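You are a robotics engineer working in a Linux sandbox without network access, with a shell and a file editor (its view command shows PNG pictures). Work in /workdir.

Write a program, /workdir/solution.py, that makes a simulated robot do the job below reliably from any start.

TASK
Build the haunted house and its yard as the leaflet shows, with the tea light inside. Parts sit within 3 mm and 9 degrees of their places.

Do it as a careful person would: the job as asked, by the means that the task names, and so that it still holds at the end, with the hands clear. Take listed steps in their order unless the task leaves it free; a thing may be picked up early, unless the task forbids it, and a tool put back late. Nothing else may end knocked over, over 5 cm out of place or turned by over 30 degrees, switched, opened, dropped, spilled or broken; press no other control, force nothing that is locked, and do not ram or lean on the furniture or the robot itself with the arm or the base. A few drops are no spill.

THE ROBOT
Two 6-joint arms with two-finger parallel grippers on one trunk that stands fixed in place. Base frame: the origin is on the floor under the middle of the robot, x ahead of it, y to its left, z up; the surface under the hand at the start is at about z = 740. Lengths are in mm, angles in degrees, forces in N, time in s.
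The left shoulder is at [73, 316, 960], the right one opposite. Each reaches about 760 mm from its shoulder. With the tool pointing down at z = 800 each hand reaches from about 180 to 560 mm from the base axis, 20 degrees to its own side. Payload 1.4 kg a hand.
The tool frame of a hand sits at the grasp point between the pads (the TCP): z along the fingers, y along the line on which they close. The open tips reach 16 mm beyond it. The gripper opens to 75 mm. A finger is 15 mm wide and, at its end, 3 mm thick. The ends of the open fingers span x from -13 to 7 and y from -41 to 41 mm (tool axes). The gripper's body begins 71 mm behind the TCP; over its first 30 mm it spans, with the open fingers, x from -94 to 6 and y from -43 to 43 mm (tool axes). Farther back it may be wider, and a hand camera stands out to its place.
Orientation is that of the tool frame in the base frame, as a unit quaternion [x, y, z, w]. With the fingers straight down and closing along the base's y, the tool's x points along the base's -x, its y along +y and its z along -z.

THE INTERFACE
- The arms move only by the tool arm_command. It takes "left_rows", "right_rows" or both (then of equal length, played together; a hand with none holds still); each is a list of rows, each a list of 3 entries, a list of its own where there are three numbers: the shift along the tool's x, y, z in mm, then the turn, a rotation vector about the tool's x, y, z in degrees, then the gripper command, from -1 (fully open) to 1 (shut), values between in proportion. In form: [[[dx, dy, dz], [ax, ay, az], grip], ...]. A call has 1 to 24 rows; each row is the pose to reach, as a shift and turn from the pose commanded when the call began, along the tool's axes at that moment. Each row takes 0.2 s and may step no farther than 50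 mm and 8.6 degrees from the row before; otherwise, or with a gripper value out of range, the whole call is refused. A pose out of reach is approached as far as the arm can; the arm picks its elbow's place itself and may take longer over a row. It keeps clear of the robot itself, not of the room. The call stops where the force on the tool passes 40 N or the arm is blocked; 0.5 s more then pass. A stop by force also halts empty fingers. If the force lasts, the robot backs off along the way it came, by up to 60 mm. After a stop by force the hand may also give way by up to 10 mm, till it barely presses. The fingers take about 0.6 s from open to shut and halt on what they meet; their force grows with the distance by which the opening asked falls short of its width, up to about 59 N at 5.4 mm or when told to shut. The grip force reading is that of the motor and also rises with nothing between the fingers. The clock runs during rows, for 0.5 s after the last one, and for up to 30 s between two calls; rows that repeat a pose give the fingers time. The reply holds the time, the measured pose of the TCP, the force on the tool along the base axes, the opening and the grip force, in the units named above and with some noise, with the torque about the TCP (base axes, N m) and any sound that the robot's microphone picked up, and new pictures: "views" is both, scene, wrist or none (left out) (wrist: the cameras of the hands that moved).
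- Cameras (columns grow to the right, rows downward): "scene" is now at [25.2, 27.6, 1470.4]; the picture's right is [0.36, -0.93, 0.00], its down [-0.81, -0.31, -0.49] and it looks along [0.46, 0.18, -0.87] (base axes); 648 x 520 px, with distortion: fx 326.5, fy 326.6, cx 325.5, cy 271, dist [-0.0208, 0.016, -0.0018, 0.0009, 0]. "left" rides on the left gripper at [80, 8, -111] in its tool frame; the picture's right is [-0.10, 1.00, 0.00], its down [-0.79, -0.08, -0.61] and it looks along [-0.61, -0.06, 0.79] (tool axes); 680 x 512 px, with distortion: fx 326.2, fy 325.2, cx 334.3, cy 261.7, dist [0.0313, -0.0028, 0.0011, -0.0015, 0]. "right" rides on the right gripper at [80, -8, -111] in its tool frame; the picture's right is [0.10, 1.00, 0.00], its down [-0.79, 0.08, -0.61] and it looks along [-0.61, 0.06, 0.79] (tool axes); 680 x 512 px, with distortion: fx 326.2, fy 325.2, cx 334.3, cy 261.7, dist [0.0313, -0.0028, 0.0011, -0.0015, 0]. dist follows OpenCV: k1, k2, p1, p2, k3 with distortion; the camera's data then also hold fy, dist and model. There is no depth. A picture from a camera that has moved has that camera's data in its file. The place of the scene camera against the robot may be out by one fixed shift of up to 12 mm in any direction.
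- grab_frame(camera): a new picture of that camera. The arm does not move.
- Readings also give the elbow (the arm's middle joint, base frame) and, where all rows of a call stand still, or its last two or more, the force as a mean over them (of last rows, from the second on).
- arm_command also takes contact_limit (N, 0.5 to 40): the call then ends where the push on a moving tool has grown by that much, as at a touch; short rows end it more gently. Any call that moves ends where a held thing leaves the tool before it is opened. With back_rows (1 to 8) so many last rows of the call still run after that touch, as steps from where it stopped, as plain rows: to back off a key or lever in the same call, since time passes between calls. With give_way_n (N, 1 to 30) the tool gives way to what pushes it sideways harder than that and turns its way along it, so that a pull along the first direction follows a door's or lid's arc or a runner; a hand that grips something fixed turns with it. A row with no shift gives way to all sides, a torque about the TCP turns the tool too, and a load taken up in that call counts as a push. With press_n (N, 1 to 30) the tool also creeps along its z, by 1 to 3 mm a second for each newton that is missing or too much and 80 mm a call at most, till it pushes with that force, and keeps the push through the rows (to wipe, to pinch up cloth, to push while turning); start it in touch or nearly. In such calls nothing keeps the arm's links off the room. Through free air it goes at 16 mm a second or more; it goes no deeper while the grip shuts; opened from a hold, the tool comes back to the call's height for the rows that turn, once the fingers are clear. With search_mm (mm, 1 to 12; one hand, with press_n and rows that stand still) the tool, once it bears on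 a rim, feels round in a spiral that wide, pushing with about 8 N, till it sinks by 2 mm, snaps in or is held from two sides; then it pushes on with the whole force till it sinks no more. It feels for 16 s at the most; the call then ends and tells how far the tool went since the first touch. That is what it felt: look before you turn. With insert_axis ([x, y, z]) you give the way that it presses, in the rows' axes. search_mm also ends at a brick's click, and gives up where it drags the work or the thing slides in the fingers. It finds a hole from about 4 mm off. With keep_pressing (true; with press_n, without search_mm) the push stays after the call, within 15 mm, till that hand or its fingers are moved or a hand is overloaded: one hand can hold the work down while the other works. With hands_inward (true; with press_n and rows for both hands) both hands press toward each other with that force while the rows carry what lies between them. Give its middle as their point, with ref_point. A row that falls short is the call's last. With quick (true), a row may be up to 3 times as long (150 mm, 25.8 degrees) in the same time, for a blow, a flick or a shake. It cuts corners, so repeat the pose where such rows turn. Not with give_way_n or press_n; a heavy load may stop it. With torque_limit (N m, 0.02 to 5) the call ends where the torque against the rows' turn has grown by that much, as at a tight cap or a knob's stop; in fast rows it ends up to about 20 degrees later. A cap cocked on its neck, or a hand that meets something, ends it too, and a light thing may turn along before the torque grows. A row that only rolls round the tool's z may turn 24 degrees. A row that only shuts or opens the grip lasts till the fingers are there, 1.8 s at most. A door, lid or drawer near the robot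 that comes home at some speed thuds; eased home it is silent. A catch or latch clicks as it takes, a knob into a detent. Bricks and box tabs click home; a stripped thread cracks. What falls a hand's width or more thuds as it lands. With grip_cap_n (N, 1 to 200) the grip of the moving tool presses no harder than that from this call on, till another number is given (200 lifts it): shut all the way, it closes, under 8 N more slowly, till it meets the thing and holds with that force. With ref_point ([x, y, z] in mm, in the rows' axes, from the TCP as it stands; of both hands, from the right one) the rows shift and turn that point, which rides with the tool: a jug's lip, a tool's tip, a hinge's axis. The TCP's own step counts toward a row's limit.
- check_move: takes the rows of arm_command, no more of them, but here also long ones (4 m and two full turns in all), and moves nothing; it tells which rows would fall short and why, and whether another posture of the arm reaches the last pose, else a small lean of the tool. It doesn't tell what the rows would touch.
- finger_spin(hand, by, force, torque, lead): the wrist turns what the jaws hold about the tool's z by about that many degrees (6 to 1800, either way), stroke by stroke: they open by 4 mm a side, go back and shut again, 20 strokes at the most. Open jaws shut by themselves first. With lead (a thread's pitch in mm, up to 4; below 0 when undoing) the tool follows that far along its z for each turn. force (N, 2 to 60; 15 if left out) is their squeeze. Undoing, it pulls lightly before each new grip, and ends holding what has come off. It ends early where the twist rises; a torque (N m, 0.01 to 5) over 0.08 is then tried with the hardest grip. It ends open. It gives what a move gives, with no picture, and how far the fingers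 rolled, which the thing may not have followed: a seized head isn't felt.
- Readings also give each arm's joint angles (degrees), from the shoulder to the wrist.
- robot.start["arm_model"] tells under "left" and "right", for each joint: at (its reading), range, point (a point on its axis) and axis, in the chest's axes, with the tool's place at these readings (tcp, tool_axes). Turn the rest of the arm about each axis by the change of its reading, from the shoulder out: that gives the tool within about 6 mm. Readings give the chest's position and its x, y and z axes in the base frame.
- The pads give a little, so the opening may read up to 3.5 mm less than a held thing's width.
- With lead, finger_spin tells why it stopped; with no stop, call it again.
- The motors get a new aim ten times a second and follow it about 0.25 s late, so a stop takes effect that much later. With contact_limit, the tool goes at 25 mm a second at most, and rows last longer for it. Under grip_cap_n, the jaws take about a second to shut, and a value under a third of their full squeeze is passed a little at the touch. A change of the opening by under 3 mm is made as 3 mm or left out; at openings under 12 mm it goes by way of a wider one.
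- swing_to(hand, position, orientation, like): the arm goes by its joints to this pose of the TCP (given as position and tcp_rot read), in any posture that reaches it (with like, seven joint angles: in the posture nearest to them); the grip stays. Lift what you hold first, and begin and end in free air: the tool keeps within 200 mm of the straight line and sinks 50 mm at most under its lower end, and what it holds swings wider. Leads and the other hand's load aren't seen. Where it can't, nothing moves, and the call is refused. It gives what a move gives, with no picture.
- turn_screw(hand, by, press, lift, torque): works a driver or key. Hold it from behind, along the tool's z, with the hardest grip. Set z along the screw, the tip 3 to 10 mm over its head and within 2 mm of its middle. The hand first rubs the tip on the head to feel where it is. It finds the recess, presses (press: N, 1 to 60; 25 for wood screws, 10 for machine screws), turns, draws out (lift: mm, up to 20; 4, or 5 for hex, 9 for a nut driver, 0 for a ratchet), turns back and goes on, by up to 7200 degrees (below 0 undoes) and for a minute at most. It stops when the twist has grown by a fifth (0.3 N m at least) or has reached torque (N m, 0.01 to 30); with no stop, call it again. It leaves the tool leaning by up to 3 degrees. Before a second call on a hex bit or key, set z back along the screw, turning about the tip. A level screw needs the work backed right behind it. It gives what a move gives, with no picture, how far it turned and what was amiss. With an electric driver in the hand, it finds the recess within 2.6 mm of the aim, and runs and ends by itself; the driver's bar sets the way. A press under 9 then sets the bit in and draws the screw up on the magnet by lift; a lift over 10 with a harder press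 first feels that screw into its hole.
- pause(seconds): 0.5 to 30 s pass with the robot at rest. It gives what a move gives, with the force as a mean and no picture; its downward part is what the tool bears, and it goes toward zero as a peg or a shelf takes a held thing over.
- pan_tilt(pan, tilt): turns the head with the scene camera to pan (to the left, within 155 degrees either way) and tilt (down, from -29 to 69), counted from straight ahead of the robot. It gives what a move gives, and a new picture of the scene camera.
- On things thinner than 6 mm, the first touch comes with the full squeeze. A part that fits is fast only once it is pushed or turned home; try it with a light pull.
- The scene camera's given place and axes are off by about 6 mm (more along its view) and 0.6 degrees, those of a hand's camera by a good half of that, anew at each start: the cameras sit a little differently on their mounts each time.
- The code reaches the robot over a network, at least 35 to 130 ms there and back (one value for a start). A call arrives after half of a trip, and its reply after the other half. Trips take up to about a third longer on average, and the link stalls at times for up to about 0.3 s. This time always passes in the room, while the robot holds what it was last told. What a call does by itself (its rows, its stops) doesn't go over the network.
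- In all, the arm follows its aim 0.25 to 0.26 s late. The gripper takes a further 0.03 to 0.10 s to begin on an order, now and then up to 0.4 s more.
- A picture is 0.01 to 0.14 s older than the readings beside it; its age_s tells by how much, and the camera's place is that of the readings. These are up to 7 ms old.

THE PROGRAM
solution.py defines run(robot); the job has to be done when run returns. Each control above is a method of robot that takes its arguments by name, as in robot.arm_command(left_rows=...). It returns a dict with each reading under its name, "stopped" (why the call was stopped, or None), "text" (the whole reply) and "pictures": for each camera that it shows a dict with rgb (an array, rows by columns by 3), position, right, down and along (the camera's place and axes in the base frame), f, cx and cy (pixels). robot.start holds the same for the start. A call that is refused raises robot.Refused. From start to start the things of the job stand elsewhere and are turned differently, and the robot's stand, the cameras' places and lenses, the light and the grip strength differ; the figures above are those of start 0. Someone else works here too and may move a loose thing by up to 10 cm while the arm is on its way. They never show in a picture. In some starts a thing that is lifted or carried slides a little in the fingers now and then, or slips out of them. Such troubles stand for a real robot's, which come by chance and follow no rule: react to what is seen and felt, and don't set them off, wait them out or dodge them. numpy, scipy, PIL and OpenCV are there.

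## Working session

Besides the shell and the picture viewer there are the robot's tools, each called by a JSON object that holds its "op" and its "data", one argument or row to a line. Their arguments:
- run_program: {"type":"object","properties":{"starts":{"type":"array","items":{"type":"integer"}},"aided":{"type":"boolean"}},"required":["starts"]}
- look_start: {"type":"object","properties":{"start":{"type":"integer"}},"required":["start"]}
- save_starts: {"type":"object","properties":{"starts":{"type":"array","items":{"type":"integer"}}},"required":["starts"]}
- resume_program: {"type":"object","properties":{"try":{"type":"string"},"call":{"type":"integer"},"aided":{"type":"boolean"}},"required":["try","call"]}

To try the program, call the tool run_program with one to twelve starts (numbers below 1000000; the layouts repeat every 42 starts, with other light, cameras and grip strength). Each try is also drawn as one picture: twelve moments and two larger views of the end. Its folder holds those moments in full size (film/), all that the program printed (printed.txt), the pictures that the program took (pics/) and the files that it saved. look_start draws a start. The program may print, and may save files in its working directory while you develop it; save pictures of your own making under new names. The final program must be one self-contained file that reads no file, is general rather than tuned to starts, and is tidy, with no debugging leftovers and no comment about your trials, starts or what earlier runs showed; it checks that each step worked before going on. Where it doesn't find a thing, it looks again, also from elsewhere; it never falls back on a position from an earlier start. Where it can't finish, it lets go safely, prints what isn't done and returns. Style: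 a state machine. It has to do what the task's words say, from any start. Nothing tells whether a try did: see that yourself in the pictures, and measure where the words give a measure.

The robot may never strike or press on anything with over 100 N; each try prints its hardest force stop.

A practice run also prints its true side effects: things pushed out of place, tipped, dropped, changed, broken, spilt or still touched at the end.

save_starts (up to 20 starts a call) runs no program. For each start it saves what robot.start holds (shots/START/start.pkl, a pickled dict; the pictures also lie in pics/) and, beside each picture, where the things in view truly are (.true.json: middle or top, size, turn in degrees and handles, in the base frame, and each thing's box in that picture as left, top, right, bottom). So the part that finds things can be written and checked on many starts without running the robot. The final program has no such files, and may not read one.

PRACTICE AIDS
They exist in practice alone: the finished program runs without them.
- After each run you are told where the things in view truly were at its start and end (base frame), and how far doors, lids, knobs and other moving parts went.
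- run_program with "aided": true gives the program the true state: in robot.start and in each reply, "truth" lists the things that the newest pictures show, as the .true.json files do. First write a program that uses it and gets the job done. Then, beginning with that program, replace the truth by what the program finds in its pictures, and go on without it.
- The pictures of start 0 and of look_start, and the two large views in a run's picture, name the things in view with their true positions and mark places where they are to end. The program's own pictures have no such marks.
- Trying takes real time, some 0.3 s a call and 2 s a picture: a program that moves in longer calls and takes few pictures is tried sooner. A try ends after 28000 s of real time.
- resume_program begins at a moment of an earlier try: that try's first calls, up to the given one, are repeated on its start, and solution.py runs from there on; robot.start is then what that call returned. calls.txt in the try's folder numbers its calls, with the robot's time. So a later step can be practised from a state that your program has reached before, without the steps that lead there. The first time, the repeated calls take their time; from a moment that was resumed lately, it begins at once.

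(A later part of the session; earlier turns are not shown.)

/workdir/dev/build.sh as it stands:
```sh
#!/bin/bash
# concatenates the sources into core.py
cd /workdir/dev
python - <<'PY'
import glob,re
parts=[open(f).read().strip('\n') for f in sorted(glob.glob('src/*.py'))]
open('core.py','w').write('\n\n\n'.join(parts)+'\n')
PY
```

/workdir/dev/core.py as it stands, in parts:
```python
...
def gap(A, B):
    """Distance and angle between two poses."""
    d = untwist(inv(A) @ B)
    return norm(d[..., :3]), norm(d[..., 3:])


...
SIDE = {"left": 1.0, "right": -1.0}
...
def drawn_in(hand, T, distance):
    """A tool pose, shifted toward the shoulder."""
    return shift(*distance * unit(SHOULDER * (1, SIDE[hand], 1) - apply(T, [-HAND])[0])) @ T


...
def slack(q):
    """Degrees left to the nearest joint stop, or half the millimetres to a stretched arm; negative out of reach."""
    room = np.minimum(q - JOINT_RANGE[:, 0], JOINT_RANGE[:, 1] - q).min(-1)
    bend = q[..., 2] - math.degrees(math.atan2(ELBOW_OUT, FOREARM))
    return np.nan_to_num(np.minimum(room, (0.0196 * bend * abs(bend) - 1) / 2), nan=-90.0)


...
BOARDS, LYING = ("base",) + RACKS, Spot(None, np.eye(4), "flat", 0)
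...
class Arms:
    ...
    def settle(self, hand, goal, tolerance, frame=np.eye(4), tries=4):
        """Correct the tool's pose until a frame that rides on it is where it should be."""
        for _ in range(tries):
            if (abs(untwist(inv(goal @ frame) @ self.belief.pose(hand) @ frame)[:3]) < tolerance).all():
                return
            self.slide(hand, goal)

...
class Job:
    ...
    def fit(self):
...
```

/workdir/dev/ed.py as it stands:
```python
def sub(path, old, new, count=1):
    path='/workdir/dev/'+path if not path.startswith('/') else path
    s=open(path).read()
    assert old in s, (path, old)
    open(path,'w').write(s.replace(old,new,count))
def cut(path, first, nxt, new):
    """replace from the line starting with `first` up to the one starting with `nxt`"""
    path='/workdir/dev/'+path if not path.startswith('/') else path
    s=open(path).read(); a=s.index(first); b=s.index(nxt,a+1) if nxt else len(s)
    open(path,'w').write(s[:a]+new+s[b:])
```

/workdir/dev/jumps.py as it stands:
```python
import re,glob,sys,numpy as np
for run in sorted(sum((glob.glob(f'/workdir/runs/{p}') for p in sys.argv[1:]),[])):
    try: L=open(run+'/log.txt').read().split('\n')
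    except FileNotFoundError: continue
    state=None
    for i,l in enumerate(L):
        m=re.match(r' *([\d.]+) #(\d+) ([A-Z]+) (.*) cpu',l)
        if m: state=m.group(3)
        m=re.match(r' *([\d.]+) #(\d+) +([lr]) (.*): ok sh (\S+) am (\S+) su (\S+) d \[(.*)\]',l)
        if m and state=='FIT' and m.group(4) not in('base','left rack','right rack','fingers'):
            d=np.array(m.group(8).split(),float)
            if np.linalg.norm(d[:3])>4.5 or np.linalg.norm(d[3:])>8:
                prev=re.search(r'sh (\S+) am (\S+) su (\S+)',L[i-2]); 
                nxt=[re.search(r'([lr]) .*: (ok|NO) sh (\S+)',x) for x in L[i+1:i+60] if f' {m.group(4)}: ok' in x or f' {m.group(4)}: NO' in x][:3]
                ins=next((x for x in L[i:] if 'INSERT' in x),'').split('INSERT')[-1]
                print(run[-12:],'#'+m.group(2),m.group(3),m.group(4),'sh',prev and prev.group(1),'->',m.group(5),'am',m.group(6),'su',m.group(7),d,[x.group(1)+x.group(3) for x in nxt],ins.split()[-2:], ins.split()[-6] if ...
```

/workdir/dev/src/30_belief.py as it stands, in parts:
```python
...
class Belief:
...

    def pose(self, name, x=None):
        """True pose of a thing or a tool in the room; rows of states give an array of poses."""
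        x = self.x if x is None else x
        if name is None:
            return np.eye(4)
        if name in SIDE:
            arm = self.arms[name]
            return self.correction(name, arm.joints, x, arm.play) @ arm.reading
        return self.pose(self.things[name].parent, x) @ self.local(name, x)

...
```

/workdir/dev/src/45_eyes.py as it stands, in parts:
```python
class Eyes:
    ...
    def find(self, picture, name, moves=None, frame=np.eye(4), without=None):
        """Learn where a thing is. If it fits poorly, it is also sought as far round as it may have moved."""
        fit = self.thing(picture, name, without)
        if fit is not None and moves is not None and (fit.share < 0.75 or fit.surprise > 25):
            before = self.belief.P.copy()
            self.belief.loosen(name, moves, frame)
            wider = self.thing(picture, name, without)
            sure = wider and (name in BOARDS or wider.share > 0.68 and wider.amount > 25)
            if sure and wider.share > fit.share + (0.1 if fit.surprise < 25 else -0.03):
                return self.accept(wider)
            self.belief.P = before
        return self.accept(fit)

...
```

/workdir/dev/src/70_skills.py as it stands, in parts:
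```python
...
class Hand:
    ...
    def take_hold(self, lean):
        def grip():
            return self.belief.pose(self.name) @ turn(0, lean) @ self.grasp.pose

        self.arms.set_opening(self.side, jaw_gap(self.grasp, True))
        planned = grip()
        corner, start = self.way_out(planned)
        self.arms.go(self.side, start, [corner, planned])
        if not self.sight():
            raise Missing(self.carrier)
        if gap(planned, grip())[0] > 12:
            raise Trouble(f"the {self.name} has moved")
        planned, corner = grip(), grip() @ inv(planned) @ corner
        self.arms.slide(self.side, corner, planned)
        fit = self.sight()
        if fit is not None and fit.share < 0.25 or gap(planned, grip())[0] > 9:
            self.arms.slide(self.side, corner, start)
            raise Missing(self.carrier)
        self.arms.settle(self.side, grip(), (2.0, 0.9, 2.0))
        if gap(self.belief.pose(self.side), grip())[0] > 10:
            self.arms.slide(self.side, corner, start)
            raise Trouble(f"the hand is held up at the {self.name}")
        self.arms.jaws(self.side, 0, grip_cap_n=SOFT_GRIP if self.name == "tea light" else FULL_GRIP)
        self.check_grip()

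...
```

```bash
cd /workdir/dev; grep -n "slack" src/*.py; cat src/60_planning.py
```

```text
src/10_geometry.py:161:def slack(q):
src/35_room.py:157:            nodes = nodes[:2] + [q for q in nodes[2:] if slack(q) > 0.5]
src/35_room.py:162:            more = more[slack(more) > 2]
src/45_eyes.py:107:        good = slack(postures) > 7
src/50_moving.py:68:            if slack(posture) > -1:
src/60_planning.py:62:        least = slack(postures).min(2)
src/70_skills.py:48:            spare = slack(self.belief.postures(self.side, np.array([drawn_in(self.side, pose, 3) for pose in way]))).min()
# --------------------------------------------------------------------------
# Planning: which hand takes a piece, how, and whether it is set down on the way
# --------------------------------------------------------------------------

BACK_OFF, HOVER = 32.0, 13.0  # from a grasp along the fingers; over a joint
TAKING_GAP, LEAVING_GAP = 17.0, 9.5  # how much wider than the piece the jaws open
STOP_COST, SLIDE_COST, FLIP_COST, MARGINAL, NO_WAY = 5.0, 4.0, 4.0, 25.0, 75.0
RACK_SHIFTS = [(x, y) for x in (-39, -22, 22, 39) for y in (-15, 0, 15)] + [(-32, 28), (-32, -28)]  # it stays near its place
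LATER = 0.93  # what a step's cost counts for, against the step before it
OUTLIERS = block((-94, 6), (-46, 46), (-66,)) + block((95,), (-22, 22), (-105,)) + block((-80, -8), (-36, 36), (-170,))
LAY_BYS = [Spot(board, flat(x, y, 0, yaw), "flat", 0) for board, places in (
    ("base", [(55, -62, 90), (0, -62, 90), (-55, -62, 90), (72, -50, 0), (72, 45, 0)]),
    ("right rack", [(x, y, yaw) for y, yaw in ((-62, 0), (-45, 90)) for x in (-75, -38, 0, 38, 75)])) for x, y, yaw in places]


class NoWay(Trouble):
    """A piece cannot be moved as the boards now lie."""


def strain(margin, least, ample):
    """Cost of a small margin: nothing if it is ample, infinite below the least."""
    return np.where(margin < least, np.inf, 4 * np.clip((ample - margin) / (ample - least), 0, 1)**2)


def jaw_gap(grasp, taking):
    return min(grasp.width + (TAKING_GAP if taking else LEAVING_GAP), FULL_OPENING)


class Station:
    """One hand with one piece at one pose: what each grasp costs there.

    Each grasp may be used in a few manners: when taking, with the plate leaning by its play in the slot;
    when leaving, hooked in from either side.
    """

    def __init__(self, room, name, hand, spot, pose, taking):
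        self.room, self.name, self.hand, self.spot, self.pose, self.taking = room, name, hand, spot, pose, taking
        self.grasps, self.board = GRASPS[kind_of(name)], room.poses.get(spot.board, np.eye(4))
        if taking:
            self.manners = (0.0, 2.5, -2.5) if spot.joint == "slot" else (0.0,)
        else:
            self.manners = (0,) if spot.joint in ("lap", "flat") else (1, -1)
        self.tightness = np.full((len(self.grasps), len(self.manners)), np.nan)

    @cached_property
    def tools(self):
        """Tool poses in the room, by grasp, manner and moment."""
        grips, mouth, tools = np.array([grasp.pose for grasp in self.grasps]), shift(z=self.spot.stroke), []
        for manner in self.manners:
            seat = self.board @ self.pose @ turn(0, manner * self.taking)
            moments = [seat @ grips, seat @ grips @ shift(z=-BACK_OFF), seat @ mouth @ shift(z=HOVER) @ grips]
            if manner and not self.taking:
                edge, draw, lean = hooking(self.spot.joint, manner)
                moments += [seat @ mouth @ leaning(edge, lean, offset) @ grips
                            for offset in ((0, 0, -2), (0, -3 * draw, HOVER))]
            tools.append(np.stack(moments, 1))
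        return np.stack(tools, 1)

    def reach_after(self, move):
        """Cost of the reach, by grasp and manner, if the board were moved so."""
        postures = self.room.belief.postures(self.hand, move @ self.tools)
        least = slack(postures).min(2)
        from_trunk = box_distance(apply(forward(self.hand, np.nan_to_num(postures)), OUTLIERS), ROBOT_BOXES[0]).min((2, 3))
        return (strain(least, 0.3 if self.taking else 1.3, 9.0) + MARGINAL * (least < 2) + strain(from_trunk, 9, 26)
                + np.abs(self.manners) * self.taking * 0.6)

    @cached_property
    def reach(self):
        return self.reach_after(np.eye(4))

    def costs(self, move=None):
        """Cost of each grasp in its best manner; too low for those not yet measured."""
        reach = self.reach if move is None else self.reach_after(move)
        return (reach + np.where(np.isnan(self.tightness), 0, self.tightness)).min(1)

    def measure(self, index):
        """Work out how much room a grasp leaves round the hand and the arm."""
        if np.isnan(self.tightness[index, 0]):
            tools = self.tools[index]
            least = self.room.emptied().clearance(self.hand, tools.reshape(-1, 4, 4), jaw_gap(self.grasps[index], self.taking),
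                                                  [self.name], alone=True).reshape(len(tools), -1).min(1)
            self.tightness[index] = strain(least, 0.4, 1.5) if self.spot.joint == "recess" else strain(least, 2.0, 9.0)

    def manner(self, index, failed=()):
        self.measure(index)
        return self.manners[(self.reach[index] + self.tightness[index] + 6 * np.isin(self.manners, failed)).argmin()]


@dataclass
class Hop:
    """A piece is taken at one station and left at another."""
    cost: float
    index: int  # of the grasp
    start: Station
    end: Station


def best_hop(pairs, bar=NO_WAY, tried=()):
    """The cheapest hop between pairs of stations, each pair with an extra cost; rather not a grasp already tried."""
    def totals(start, end, extra):
        habit = [grasp.cost + 2.0 * tried.count((start.hand, i)) for i, grasp in enumerate(start.grasps)]
        return start.costs() + end.costs() + extra + habit

    pairs = [pair for pair in pairs if pair[0].hand == pair[1].hand and np.isfinite(pair[0].costs()).any()]
    table = np.array([totals(*pair) for pair in pairs] or [[np.inf]])
    while table.min() < bar:
        row, index = np.unravel_index(table.argmin(), table.shape)
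        start, end, extra = pairs[row]
        end.measure(index)
        if np.isfinite(end.costs()[index]):
            start.measure(index)
        cost = totals(start, end, extra)[index]
        if cost <= table[row, index]:
            return Hop(cost, index, start, end)
        table[row, index] = cost
    return None


class Ways:
    """The ways to take a piece to its place: directly, or by setting it down once where it can be held anew."""

    def __init__(self, room, spots, name):
        self.room, self.spots, self.name, source = room, spots, name, spots[name]
        source = replace(source, place=inv(room.poses.get(source.board, np.eye(4))) @ room.poses[name])
        self.source = self.stations(source, source.place, True)
        self.goal = [station for pose in poses_at(LEAFLET[name], name) for station in self.stations(LEAFLET[name], pose, False)]

    def stations(self, spot, pose, taking):
        return [Station(self.room, self.name, hand, spot, pose, taking) for hand in SIDE]

    def to_goal(self, starts):
        """A plate keeps the face that it showed in its rack to the front, if that comes cheap."""
        return [(start, end, FLIP_COST * (self.name not in LOOSE and end.pose[:3, 0] @ end.spot.place[:3, 0] < 0))
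                for start in starts for end in self.goal]

    def stops(self):
        """Free spots where the piece can be set down for a while, those that both hands reach well first."""
        room, name = self.room, self.name
        taken = [spot for other, spot in self.spots.items() if other != name]
        spots = LAY_BYS if name in LOOSE else [
            spot for owner, spot in [*LEAFLET.items(), *STOCK.items()]
            if spot.joint == "slot" and spot is not LEAFLET[name] and spot not in taken and half_foot(owner) >= half_foot(name)
            and (spot.board == "base" or owner == name or name not in TOP_HEAVY)]
        for spot in sorted(spots, key=lambda spot: norm((room.poses[spot.board] @ spot.place)[:2, 3] - (330, 0))):
            for pose in poses_at(spot, name):
                skin = apply(room.poses[spot.board] @ pose, SKINS[kind_of(name)]) + (0, 0, 4)
                if room.distances(skin, [name, spot.board]).min() > 3:
                    yield spot, pose

    def by_stop(self, tried=(), bar=NO_WAY, onward=True):
        """The best hop to a stop. A thing that is to stay there a while is rather not left on the base."""
        best = None
        for spot, pose in self.stops():
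            extra = STOP_COST * (4 if spot.board == "base" and not onward else 1)
            first = best_hop(itertools.product(self.source, self.stations(spot, pose, False), [extra]), bar, tried)
            rest = first and onward and best_hop(self.to_goal(self.stations(spot, pose, True)), bar - first.cost)
            if rest or first and not onward:
                best = replace(first, cost=first.cost + (rest.cost if rest else 0))
                bar = best.cost - 1
                if bar < STOP_COST + 2.5:
                    break
        return best

    def best(self, tried=()):
        """The first hop of the best way, with the cost of the whole way; None if there is none."""
        direct = best_hop(self.to_goal(self.source), tried=tried)
        if direct and direct.cost < STOP_COST + 3 or not (self.served(self.source) and self.served(self.goal)):
            return direct
        return self.by_stop(tried, direct.cost - 1 if direct else NO_WAY) or direct

    @staticmethod
    def served(stations, bar=NO_WAY):
        """Whether any grasp will do at one end of the way."""
        return best_hop(((station, station, 0) for station in stations), 2 * bar) is not None

    def estimate(self, moves):
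        """A quick and hopeful guess of the cost, if some boards were moved."""
        def by_hand(stations):
            costs = [station.costs(moves.get(station.spot.board)) for station in stations]
            return np.reshape(costs, (-1, len(SIDE), len(costs[0]))).min(0)

        habit = np.array([grasp.cost for grasp in self.source[0].grasps])
        source, goal = by_hand(self.source) + habit, by_hand(self.goal)
        return min((source + goal).min(), STOP_COST + 2 + min(source.min(), NO_WAY) + min((goal + habit).min(), NO_WAY))


def footprint(name, pose):
    box = SHAPES[kind_of(name)][0].box
    return apply(pose, block(box[:, 0], box[:, 1], (0,)))[[0, 2, 3, 1], :2]


def apart(a, b):
    """The widest gap between two convex outlines along one of their sides' normals; negative if they overlap."""
    normals = unit(np.vstack([np.roll(outline, 1, 0) - outline for outline in (a, b)])) @ [[0, 1], [-1, 0]]
    a, b = a @ normals.T, b @ normals.T
    return np.maximum(a.min(0) - b.max(0), b.min(0) - a.max(0)).max()


@dataclass
class Slide:
    """A board is drawn over the table to a new pose."""
    cost: float
    board: str
    goal: np.ndarray


class Planner:
    def __init__(self, belief, spots):
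        self.belief, self.spots, self.slid, self.homes = belief, spots, Counter(), {}

    def lying(self):
        """The loose things that are neither built in nor in a hand."""
        return [name for name in LOOSE if self.belief.things[name].parent is None and self.belief.pose(name)[2, 3] > 0]

    def next_hop(self, name, tried, aside=False):
        ways = Ways(Room(self.belief), self.spots, name)
        hop = ways.by_stop(tried, onward=False) if aside else ways.best(tried)
        if hop is None:
            raise NoWay(f"no way to move the {name}")
        return hop

    def end_for(self, hop, misfits):
        """Where a held piece goes, and in which manner.

        As planned if that is still free, in reach and has not failed twice; else to its place or to a stop.
        """
        ways, hand = Ways(Room(self.belief), self.spots, hop.end.name), hop.end.hand
        stops = (station for spot, pose in ways.stops() for station in ways.stations(spot, pose, False))
        blocked = self.in_the_way(ways.name) and LEAFLET[ways.name]
        for end in itertools.chain(ways.stations(hop.end.spot, hop.end.pose, False), ways.goal, stops):
            failed = [manner for spot, manner in misfits if spot is end.spot]
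            if end.hand == hand and len(failed) < 2 and end.spot is not blocked:
                end.measure(hop.index)
                if np.isfinite(end.costs()[hop.index]):
                    return end, end.manner(hop.index, failed)
        return hop.end, hop.end.manner(hop.index)

    def in_the_way(self, name):
        """A loose thing that lies where this piece is to go, or None."""
        room = Room(self.belief)
        skin = apply(room.poses["base"] @ LEAFLET[name].place, SKINS[kind_of(name)])
        for other in (other for other in self.lying() if other != name):
            if room.distances(skin + (0, 0, 15), [thing for thing in room.poses if thing != other]).min() < 8:
                return other
        return None

    def all_ways(self, room, todo):
        """The ways for the pieces still to do, each in the room as it will be at its turn."""
        spots, ways = self.spots, []
        for name in todo:
            ways.append(Ways(room, spots, name))
            room, spots = room.with_poses({name: room.poses["base"] @ LEAFLET[name].place}), spots | {name: LEAFLET[name]}
        return ways

    def passing(self, board, goal):
        """A board's outlines on its way to a pose."""
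        return [footprint(board, pose) for pose in ramp(self.belief.pose(board), goal, 3)]

    def swept(self, slide):
        """The loose things that a sliding board would meet. Those laid on it, or level on a rack, ride along."""
        riders = [name for name in Room(self.belief).lying_on(slide.board) if self.spots[name].board == slide.board
                  or slide.board in RACKS and tilt_of(self.belief.pose(name)) < 6]
        return [name for name in self.lying() if name not in riders and min(
            apart(outline, footprint(name, self.belief.pose(name))) for outline in self.passing(slide.board, slide.goal)) < 6]

    def slides(self, board, origin, shifts, turns, front):
        """The slides on which a board neither meets another nor leaves the table; a rack keeps the base's way free."""
        here, slides = self.belief.pose(board), []
        others = [footprint(name, self.belief.pose(name)) for name in BOARDS if name != board]
        if board in RACKS and not self.slid["base"]:
            others += [footprint("base", shift(x) @ self.belief.pose("base")) for x in (-90, -180)]
        least = [min(6.0, apart(footprint(board, here), other)) - 0.1 for other in others]
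        for (x, y), yaw in itertools.product(shifts, turns):
            goal = flat(origin[0, 3] + x, origin[1, 3] + y, TOP, heading(origin) + yaw)
            slide = Slide(SLIDE_COST * (1 + 3 * self.slid[board]), board, goal)
            if goal[0, 3] > front + 50 and all(apart(outline, other) > room for outline in self.passing(board, goal)
                                               for other, room in zip(others, least)):
                overhang, (distance, angle) = max(0.0, front + 110 - goal[0, 3]), gap(here, goal)
                slide.cost += STOP_COST * len(self.swept(slide)) + distance / 60 + angle / 20 + overhang / 15
                slides.append(slide)
        return slides

    def handle(self, slide):
        """The best way to hold a board all along a slide: by itself or by a plate that stands in it."""
        room, best = Room(self.belief), None
        rooms = room, room.moved(slide.board, slide.goal)
        handles = [name for name in self.belief.children(slide.board) if self.spots[name].joint == "slot" and name not in TOP_HEAVY]
        if slide.board == "base" and self.spots["tea light"] is not LEAFLET["tea light"]:
            handles = ["base"]
        for name in handles:
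            spot = Spot(slide.board, inv(room.poses[slide.board]) @ room.poses[name], "flat", 0)
            pairs = [(*(Station(each, name, hand, spot, spot.place, True) for each in rooms), norm(spot.place[:2, 3]) / 60)
                     for hand in SIDE]
            best = best_hop(pairs, best.cost if best else NO_WAY) or best
        return best

    def best_slide(self, slides, ways, costs, todo):
        """The slide that makes the rest of the job cheapest, its next steps above all; None if the board is best left."""
        weights = LATER ** np.arange(len(todo))
        room, best, bar, hardest = Room(self.belief), None, weights @ costs, np.argsort(-weights * costs)
        guesses = [slide.cost + sum(weights[i] * ways[i].estimate({slide.board: slide.goal @ inv(room.poses[slide.board])})
                                    for i in hardest[:7]) for slide in slides]
        judged = []
        for slide in (slides[i] for i in np.argsort(guesses)):
            if len(judged) == (3 if bar < NO_WAY / 2 else 8):
                break
            if any(gap(slide.goal, goal)[0] + 1.5 * gap(slide.goal, goal)[1] < 38 for goal in judged):
                continue
            if self.handle(slide):
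                judged.append(slide.goal)
                total, after = slide.cost, self.all_ways(room.moved(slide.board, slide.goal), todo)
                for i in hardest:
                    total += weights[i] * self.cost(after[i]) if total < bar else 0
                if total < bar:
                    best, bar = slide, total
        return best

    def cost(self, ways):
        hop = ways.best()
        return hop.cost if hop else NO_WAY * (3 - ways.served(ways.source) - ways.served(ways.goal))

    def rack_slide(self, todo, front):
        """A slide that brings a piece from the edge of the arms' reach well into it, or None."""
        room = Room(self.belief)
        ways = self.all_ways(room, todo)
        for rack in (rack for rack in RACKS if self.slid[rack] < 3):
            on_rack = self.belief.children(rack) + room.lying_on(rack)
            if any(way.name in on_rack and not way.served(way.source, MARGINAL) for way in ways):
                slides = self.slides(rack, self.homes.setdefault(rack, room.poses[rack]), RACK_SHIFTS, range(-14, 15, 7), front)
                slide = self.best_slide(slides, ways, [self.cost(way) for way in ways], todo)
                if slide:
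                    return slide
        return None

    def base_slide(self, todo, front):
        """A slide of the base that is worth while, or None."""
        ways = self.all_ways(Room(self.belief), todo)
        costs = [self.cost(way) for way in ways]
        if self.slid["base"] > 3 or max(costs) < 12 + 10 * self.slid["base"]:
            return None
        shifts = itertools.product(range(60, -220, -30), range(-60, 61, 20))
        return self.best_slide(self.slides("base", self.belief.pose("base"), shifts, range(-20, 21, 10), front), ways, costs, todo)
```

```bash
cd /workdir/dev; python3 jumps.py '02[4-9]_*' '03*' | cut -c1-190 | tail -60
```

```text
024_start186 #162 r left wall sh 0.90 -> 0.91 am 200 su 2 [-1.6 -0.3 -7.4 -0.1  1.3 -0.1] ['l0.79', 'r0.89', 'l0.78'] ['FAIL', '14s'] left
024_start186 #270 r right wall sh 0.92 -> 0.90 am 156 su 23 [-2.1  1.2 -6.   0.2  0.8 -0.1] ['l0.79', 'r0.86', 'l0.72'] ['FAIL', '13s'] left
024_start186 #478 r door gable sh 0.80 -> 0.80 am 230 su 2 [-0.7  0.5 -6.7  0.  -1.   0.2] ['l0.70', 'r0.81', 'l0.54'] ['OK', '23s'] left
024_start191 #367 r door gable sh 0.15 -> 0.96 am 241 su 20 [11.6  1.9  1.8  0.3 -5.8  0.2] ['l0.87', 'r0.96', 'l0.86'] [] 
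024_start194 #64 r left wall sh 0.92 -> 0.90 am 247 su 10 [ 3.9  0.1 -2.9 -0.  -3.7  0.1] ['l0.75', 'r0.92', 'l0.69'] ['OK', '12s'] left
024_start194 #144 l window gable sh 0.57 -> 0.57 am 118 su 34 [ 1.1 -3.9 -3.1 -0.7 -0.2  0. ] ['r0.70', 'l0.58', 'r0.79'] ['FAIL', '44s'] right
024_start194 #175 l left wall sh 0.44 -> 0.54 am 140 su 27 [ 0.1 -6.6  0.3 -0.4 -0.1  0. ] ['r0.08', 'l0.11'] [] 
024_start194 #252 l window gable sh 0.15 -> 0.88 am 235 su 18 [-5.1  0.4 -4.5 -0.1  1.6  0.2] ['r0.81', 'l0.68', 'r0.83'] [] 
024_start194 #314 l window gable sh 0.72 -> 0.72 am 284 su 25 [-2.4 -0.8 -6.3 -0.3  0.9  0. ] ['r0.81', 'l0.88', 'r0.81'] [] 
024_start196 #221 r door gable sh 0.82 -> 0.78 am 260 su 7 [ 4.6  0.4 -2.6  0.1 -2.6 -0.1] ['l0.81', 'r0.74', 'l0.82'] ['OK', '17s'] left
024_start198 #954 l left fence sh 0.90 -> 0.94 am 98 su 16 [-4.1 -1.7  0.9 -0.1  0.1  0.1] ['r0.62', 'l0.91', 'r0.71'] ['FAIL', '18s'] right
025_start228 #131 r window gable sh 0.83 -> 0.81 am 241 su 1 [-4.9 -0.2 -6.5 -0.1  3.1  0.1] ['l0.62', 'r0.82', 'l0.65'] ['OK', '19s'] left
025_start228 #163 r door gable sh 0.89 -> 0.88 am 280 su 16 [ 2.4  0.4 -5.2  0.1 -1.2  0.1] ['l0.77', 'r0.66', 'l0.67'] ['FAIL', '66s'] left
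025_start228 #212 r door gable sh 0.82 -> 0.80 am 152 su 2 [ 0.9 -0.5 -6.7 -0.1 -0.4 -0. ] ['l0.74', 'r0.88', 'l0.75'] ['OK', '3s'] left
025_start239 #151 r window gable sh 0.76 -> 0.93 am 236 su 18 [ 9.8 -1.1 -1.2 -0.1 -2.4 -0. ] ['l0.88', 'r0.96', 'l0.75'] ['OK', '12s'] left
025_start242 #340 l forked tree sh 0.81 -> 0.85 am 58 su 14 [-1.6 -1.6 -4.9 -0.3  0.9  0. ] ['r0.77', 'l0.89', 'r0.68'] ['OK', '13s'] right
026_start297 #165 r right wall sh 0.79 -> 0.79 am 227 su 5 [-2.  -1.5 -7.7 -0.1  0.1 -0.3] ['l0.70', 'r0.77', 'l0.66'] ['OK', '12s'] left
026_start299 #237 r left roof board sh 0.52 -> 0.52 am 53 su 21 [ 1.6  4.9 -3.5 -0.1 -0.2 -0.2] ['l0.30', 'r0.86', 'l0.40'] ['OK', '4s'] left
026_start305 #283 l right roof board sh 0.38 -> 0.77 am 74 su 6 [  8.5  -0.4   0.2  -0.1 -21.4  -0. ] ['r0.26', 'l0.73', 'r0.44'] ['FAIL', '14s'] right
026_start305 #288 l right roof board sh 0.44 -> 0.73 am 93 su 4 [-3.6  0.4 -0.9  0.8 12.6 -0.9] ['r0.44', 'l0.68', 'r0.45'] ['FAIL', '14s'] right
026_start305 #291 l right roof board sh 0.30 -> 0.68 am 88 su 4 [-2.9  0.1 -0.7  0.8 12.4 -0.8] ['r0.45', 'l0.69', 'r0.44'] ['FAIL', '14s'] right
026_start305 #294 l right roof board sh 0.43 -> 0.69 am 89 su 3 [-2.4  0.  -0.5  0.7 12.  -0.7] ['r0.44', 'l0.63', 'r0.20'] ['FAIL', '14s'] right
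026_start305 #297 l right roof board sh 0.63 -> 0.63 am 77 su 19 [ 3.3 -0.5 -3.2  0.   4.6 -0.2] ['r0.20', 'l0.66', 'r0.24'] ['FAIL', '14s'] right
026_start305 #305 l right roof board sh 0.65 -> 0.75 am 98 su 2 [-6.7  0.4  1.8  0.6  8.2 -0.6] ['r0.48', 'l0.67', 'r0.17'] ['FAIL', '14s'] right
026_start305 #332 l right roof board sh 0.58 -> 0.71 am 97 su 3 [-6.   0.8  1.5  0.5  4.9 -0.8] ['r0.54', 'l0.69', 'r0.52'] ['FAIL', '13s'] right
026_start305 #335 l right roof board sh 0.57 -> 0.69 am 96 su 3 [-6.2  0.8  1.6  0.6  5.1 -0.9] ['r0.52', 'l0.68', 'r0.55'] ['FAIL', '13s'] right
026_start305 #338 l right roof board sh 0.54 -> 0.68 am 95 su 3 [-7.4  0.8  0.9  0.6  5.  -0.9] ['r0.55', 'l0.41', 'r0.38'] ['FAIL', '13s'] right
026_start305 #352 r right roof board sh 0.68 -> 0.52 am 153 su 46 [-5.5  0.4 -0.9  0.3  0.9  0.7] ['l0.83', 'l0.83', 'l0.80'] ['OK', '4s'] right
026_start308 #958 r tall tree sh 0.79 -> 0.80 am 132 su 19 [ 1.1  0.5 -5.8  0.1 -0.4  0. ] ['l0.90', 'r0.83', 'l0.79'] ['OK', '15s'] left
026_start308 #1075 l pumpkin sh 0.64 -> 0.69 am 34 su 3 [ 3.4 -0.4 -9.5 -0.1 -4.5  0. ] ['r0.72', 'l0.69', 'r0.87'] ['OK', '11s'] right
026_start308 #1107 l left roof board sh 0.84 -> 0.84 am 92 su 28 [-1.9 -1.7 -6.  -0.3  3.4  0.2] ['r0.75', 'l0.86', 'r0.83'] ['OK', '4s'] right
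026_start316 #114 r left wall sh 0.91 -> 0.80 am 214 su 16 [ 0.6 -0.5 -5.2 -0.2 -1.4 -0. ] ['l0.69', 'r0.81', 'l0.66'] ['OK', '10s'] left
026_start316 #227 r ridge sh 0.79 -> 0.84 am 192 su 13 [ 1.9  0.4 -4.7  0.  -2.3 -0.1] ['l0.85', 'r0.91', 'l0.78'] ['OK', '8s'] left
026_start319 #35 l right roof board sh 0.56 -> 0.70 am 67 su 12 [  0.3  -1.3 -19.   -0.1  -8.5   0.2] ['r0.75', 'l0.88', 'r0.76'] ['OK', '4s'] right
026_start319 #36 r right roof board sh 0.28 -> 0.75 am 109 su 12 [ 2.   0.1 18.5  0.2  9.1  0.2] ['l0.88', 'r0.76', 'r0.81'] ['OK', '4s'] right
026_start322 #177 r door gable sh 0.78 -> 0.82 am 273 su 21 [-1.7  0.2 -5.9  0.1  0.6 -0.2] ['l0.85', 'r0.83', 'l0.77'] ['OK', '17s'] left
026_start322 #211 r ridge sh 0.83 -> 0.93 am 255 su 14 [-2.2  0.8 -4.6  0.1  2.9 -0. ] ['l0.85', 'r0.96', 'l0.76'] ['OK', '7s'] left
026_start322 #420 r tall tree sh 0.76 -> 0.77 am 115 su 11 [ 1.9 -0.3 -4.3 -0.  -0.7 -0.1] ['l0.89', 'r0.66', 'l0.55'] ['OK', '12s'] left
030_start336 #101 r right wall sh 0.88 -> 0.80 am 201 su 24 [ 0.9 -0.6 -5.7 -0.1 -2.9 -0.1] ['l0.71', 'r0.82', 'l0.54'] ['OK', '11s'] left
030_start336 #134 r window gable sh 0.95 -> 0.89 am 226 su 11 [-3.8 -0.2 -3.6  0.1  1.3 -0.3] ['l0.91', 'r0.81', 'l0.93'] ['OK', '17s'] left
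030_start352 #151 r window gable sh 0.73 -> 0.73 am 296 su 15 [ 4.8 -1.9 -0.4 -0.4  0.  -0.5] ['l0.86', 'r0.73', 'l0.88'] ['OK', '20s'] left
030_start367 #280 l left roof board sh 0.56 -> 0.78 am 79 su 33 [ 0.3 -2.1 -5.5 -5.7  0.7 -0.4] ['r0.26', 'l0.80', 'r0.57'] ['FAIL', '11s'] right
030_start367 #615 r ghost sh 0.64 -> 0.64 am 54 su 29 [ 2.5  1.5 -6.5  0.2 -2.6  0. ] ['l0.81', 'r0.74', 'l0.85'] ['OK', '12s'] left
030_start372 #101 r left wall sh 0.85 -> 0.88 am 211 su 3 [ 2.6 -1.1 -7.5 -0.1 -1.6 -0.2] ['l0.66', 'r0.89', 'l0.60'] ['OK', '14s'] left
030_start372 #160 r window gable sh 0.91 -> 0.88 am 270 su 6 [-4.  -1.2 -2.4 -0.2  1.2 -0.2] ['l0.79', 'r0.81', 'l0.83'] ['OK', '31s'] left
030_start373 #107 r right wall sh 0.86 -> 0.87 am 197 su 2 [ 4.1 -0.5 -7.2 -0.  -5.7 -0.1] ['l0.56', 'r0.85', 'l0.55'] ['OK', '11s'] left
030_start373 #291 r bat sh 0.31 -> 0.91 am 71 su 0 [-3.3  0.2 -3.5  0.   3.7  0. ] ['l0.84', 'r0.85', 'l0.84'] ['OK', '12s'] left
030_start373 #487 l ghost sh 0.94 -> 0.92 am 60 su 13 [-1.8 -0.2 -4.8  0.1  0.7  0.1] ['r0.79', 'l0.92', 'r0.75'] ['OK', '10s'] right
031_start423 #52 l tea light sh 0.51 -> 0.70 am 29 su 2 [-3.4  2.  -2.   5.3  8.2  0. ] ['r0.46'] ['OK', '4s'] right
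031_start429 #625 l left fence sh 0.80 -> 0.90 am 76 su 19 [-5.2 -0.7 -1.3  0.1 -0.1  0.4] ['r0.74', 'l0.88', 'r0.57'] ['OK', '13s'] right
035_start437 #67 r left wall sh 0.83 -> 0.83 am 191 su 4 [ 0.9  0.9 -6.3 -0.2  1.9 -0.1] ['l0.92', 'r0.82', 'l0.93'] ['OK', '14s'] left
035_start439 #160 l window gable sh 0.85 -> 0.78 am 203 su 6 [-2.9  0.4  3.5  0.2  0.5  0.1] ['r0.89', 'l0.75', 'r0.93'] ['OK', '13s'] right
035_start441 #74 r left wall sh 0.77 -> 0.80 am 178 su 2 [-2.7 -1.5 -3.6 -1.1  3.4  0. ] ['l0.89', 'r0.80', 'l0.88'] ['FAIL', '10s'] left
035_start446 #64 r left wall sh 0.93 -> 0.77 am 158 su 18 [ 1.1 -0.  -6.  -0.1 -0.8  0. ] ['l0.89', 'r0.75', 'l0.89'] ['OK', '16s'] left
035_start449 #738 l left roof board sh 0.52 -> 0.69 am 95 su 5 [-3.7 -0.7 -0.4 -0.2 17.6 -0.1] ['r0.75', 'l0.72', 'r0.77'] ['FAIL', '12s'] right
035_start449 #739 r left roof board sh 0.39 -> 0.75 am 221 su 4 [  5.   -0.    1.8  -0.  -17.6   0.1] ['l0.72', 'r0.77', 'l0.71'] ['FAIL', '12s'] right
036_start460 #36 l tea light sh 0.57 -> 0.72 am 28 su 9 [ -2.   -2.6 -18.1  -6.6   3.9  -0. ] ['r0.56', 'l0.49', 'r0.53'] ['FAIL', '15s'] right
036_start460 #94 r tea light sh 0.94 -> 0.79 am 34 su 24 [-2.1 -3.5  5.  -1.2  0.7  0. ] ['l0.08', 'r0.86', 'l0.06'] ['FAIL', '7s'] right
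036_start460 #105 l tea light sh 0.57 -> 0.81 am 39 su 3 [ 2.6  3.7  8.7  9.2 -5.3 -0. ] ['r0.83', 'l0.81', 'r0.92'] ['OK', '8s'] right
```

```bash
cd /workdir/dev; cp -r src src_bak_036; cat > /tmp/e.py <<'EOF'
from ed import *
sub('src/45_eyes.py','''            sure = wider and (name in BOARDS or wider.share > 0.68 and wider.amount > 25)
''','''            leap = wider and self.belief.things[name].parent in SIDE and gap(fit.pose, wider.pose)[0] > 14
            sure = wider and (name in BOARDS or wider.share > (0.82 if leap else 0.68) and wider.amount > 25)
''')
sub('src/30_belief.py','''    def pose(self, name, x=None):
''','''    def slack(self, hand, tools):
        """The slack at true tool poses; a wrist that reads too little meets its stop sooner."""
        postures = self.postures(hand, tools)
        return np.minimum(slack(postures), slack(postures + self.x[self.blocks[hand, "zero"]] * (0, 0, 0, 1, 0, 0)))

    def pose(self, name, x=None):
''')
sub('src/70_skills.py','''            spare = slack(self.belief.postures(self.side, np.array([drawn_in(self.side, pose, 3) for pose in way]))).min()
''','''            spare = self.belief.slack(self.side, np.array([drawn_in(self.side, pose, 3) for pose in way])).min()
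''')
sub('src/70_skills.py','''        self.arms.settle(self.side, grip(), (2.0, 0.9, 2.0))
''','''        if gap(self.belief.pose(self.side), grip())[0] < 18:
            self.arms.settle(self.side, grip(), (2.0, 0.9, 2.0))
''')
EOF
PYTHONPATH=. python3 /tmp/e.py && ./build.sh && diff -r src src_bak_036; cat smoke.py | head -40; (timeout 500 python3 smoke.py 18 2>&1 | tail -8)
```

```text
diff -r src/30_belief.py src_bak_036/30_belief.py
123,127d122
<     def slack(self, hand, tools):
<         """The slack at true tool poses; a wrist that reads too little meets its stop sooner."""
<         postures = self.postures(hand, tools)
<         return np.minimum(slack(postures), slack(postures + self.x[self.blocks[hand, "zero"]] * (0, 0, 0, 1, 0, 0)))
< 
diff -r src/45_eyes.py src_bak_036/45_eyes.py
53,54c53
<             leap = wider and self.belief.things[name].parent in SIDE and gap(fit.pose, wider.pose)[0] > 14
<             sure = wider and (name in BOARDS or wider.share > (0.82 if leap else 0.68) and wider.amount > 25)
---
>             sure = wider and (name in BOARDS or wider.share > 0.68 and wider.amount > 25)
diff -r src/70_skills.py src_bak_036/70_skills.py
48c48
<             spare = self.belief.slack(self.side, np.array([drawn_in(self.side, pose, 3) for pose in way])).min()
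---
>             spare = slack(self.belief.postures(self.side, np.array([drawn_in(self.side, pose, 3) for pose in way]))).min()
97,98c97
<         if gap(self.belief.pose(self.side), grip())[0] < 18:
<             self.arms.settle(self.side, grip(), (2.0, 0.9, 2.0))
---
>         self.arms.settle(self.side, grip(), (2.0, 0.9, 2.0))
"""smoke.py K : runs /workdir/solution.py on the offline stand-in"""
import sys,os,shutil
k=int(sys.argv[1]); d=f'/tmp/smoke/start{k}'; shutil.rmtree(d,ignore_errors=True); os.makedirs(d)
sys.path[:0]=['/workdir/dev','/workdir']
import fake
os.chdir(d)
import solution, harness
R=fake.Fake(k)
class Proxy:
    def __getattr__(s,a): return harness.STATE[0] if a=='state' else getattr(harness.JOB[0],a)
R.job=Proxy()
solution.run(R)
print('t',round(R.t),'calls',R.calls,R.hits,R.events[:5])
809 The haunted house and its yard are built.
t 809 calls 524 {'ARRANGE tea light l fine left wall': -2.0, 'ARRANGE tea light l fine base': -5.5, 'FIT tea light r fine base': -1.0, 'RELEASE tea light r fine base': -5.9, 'RELEASE left gravestone r fine base': -0.9, 'RELEASE right gravestone r fine base': -2.5} []
```

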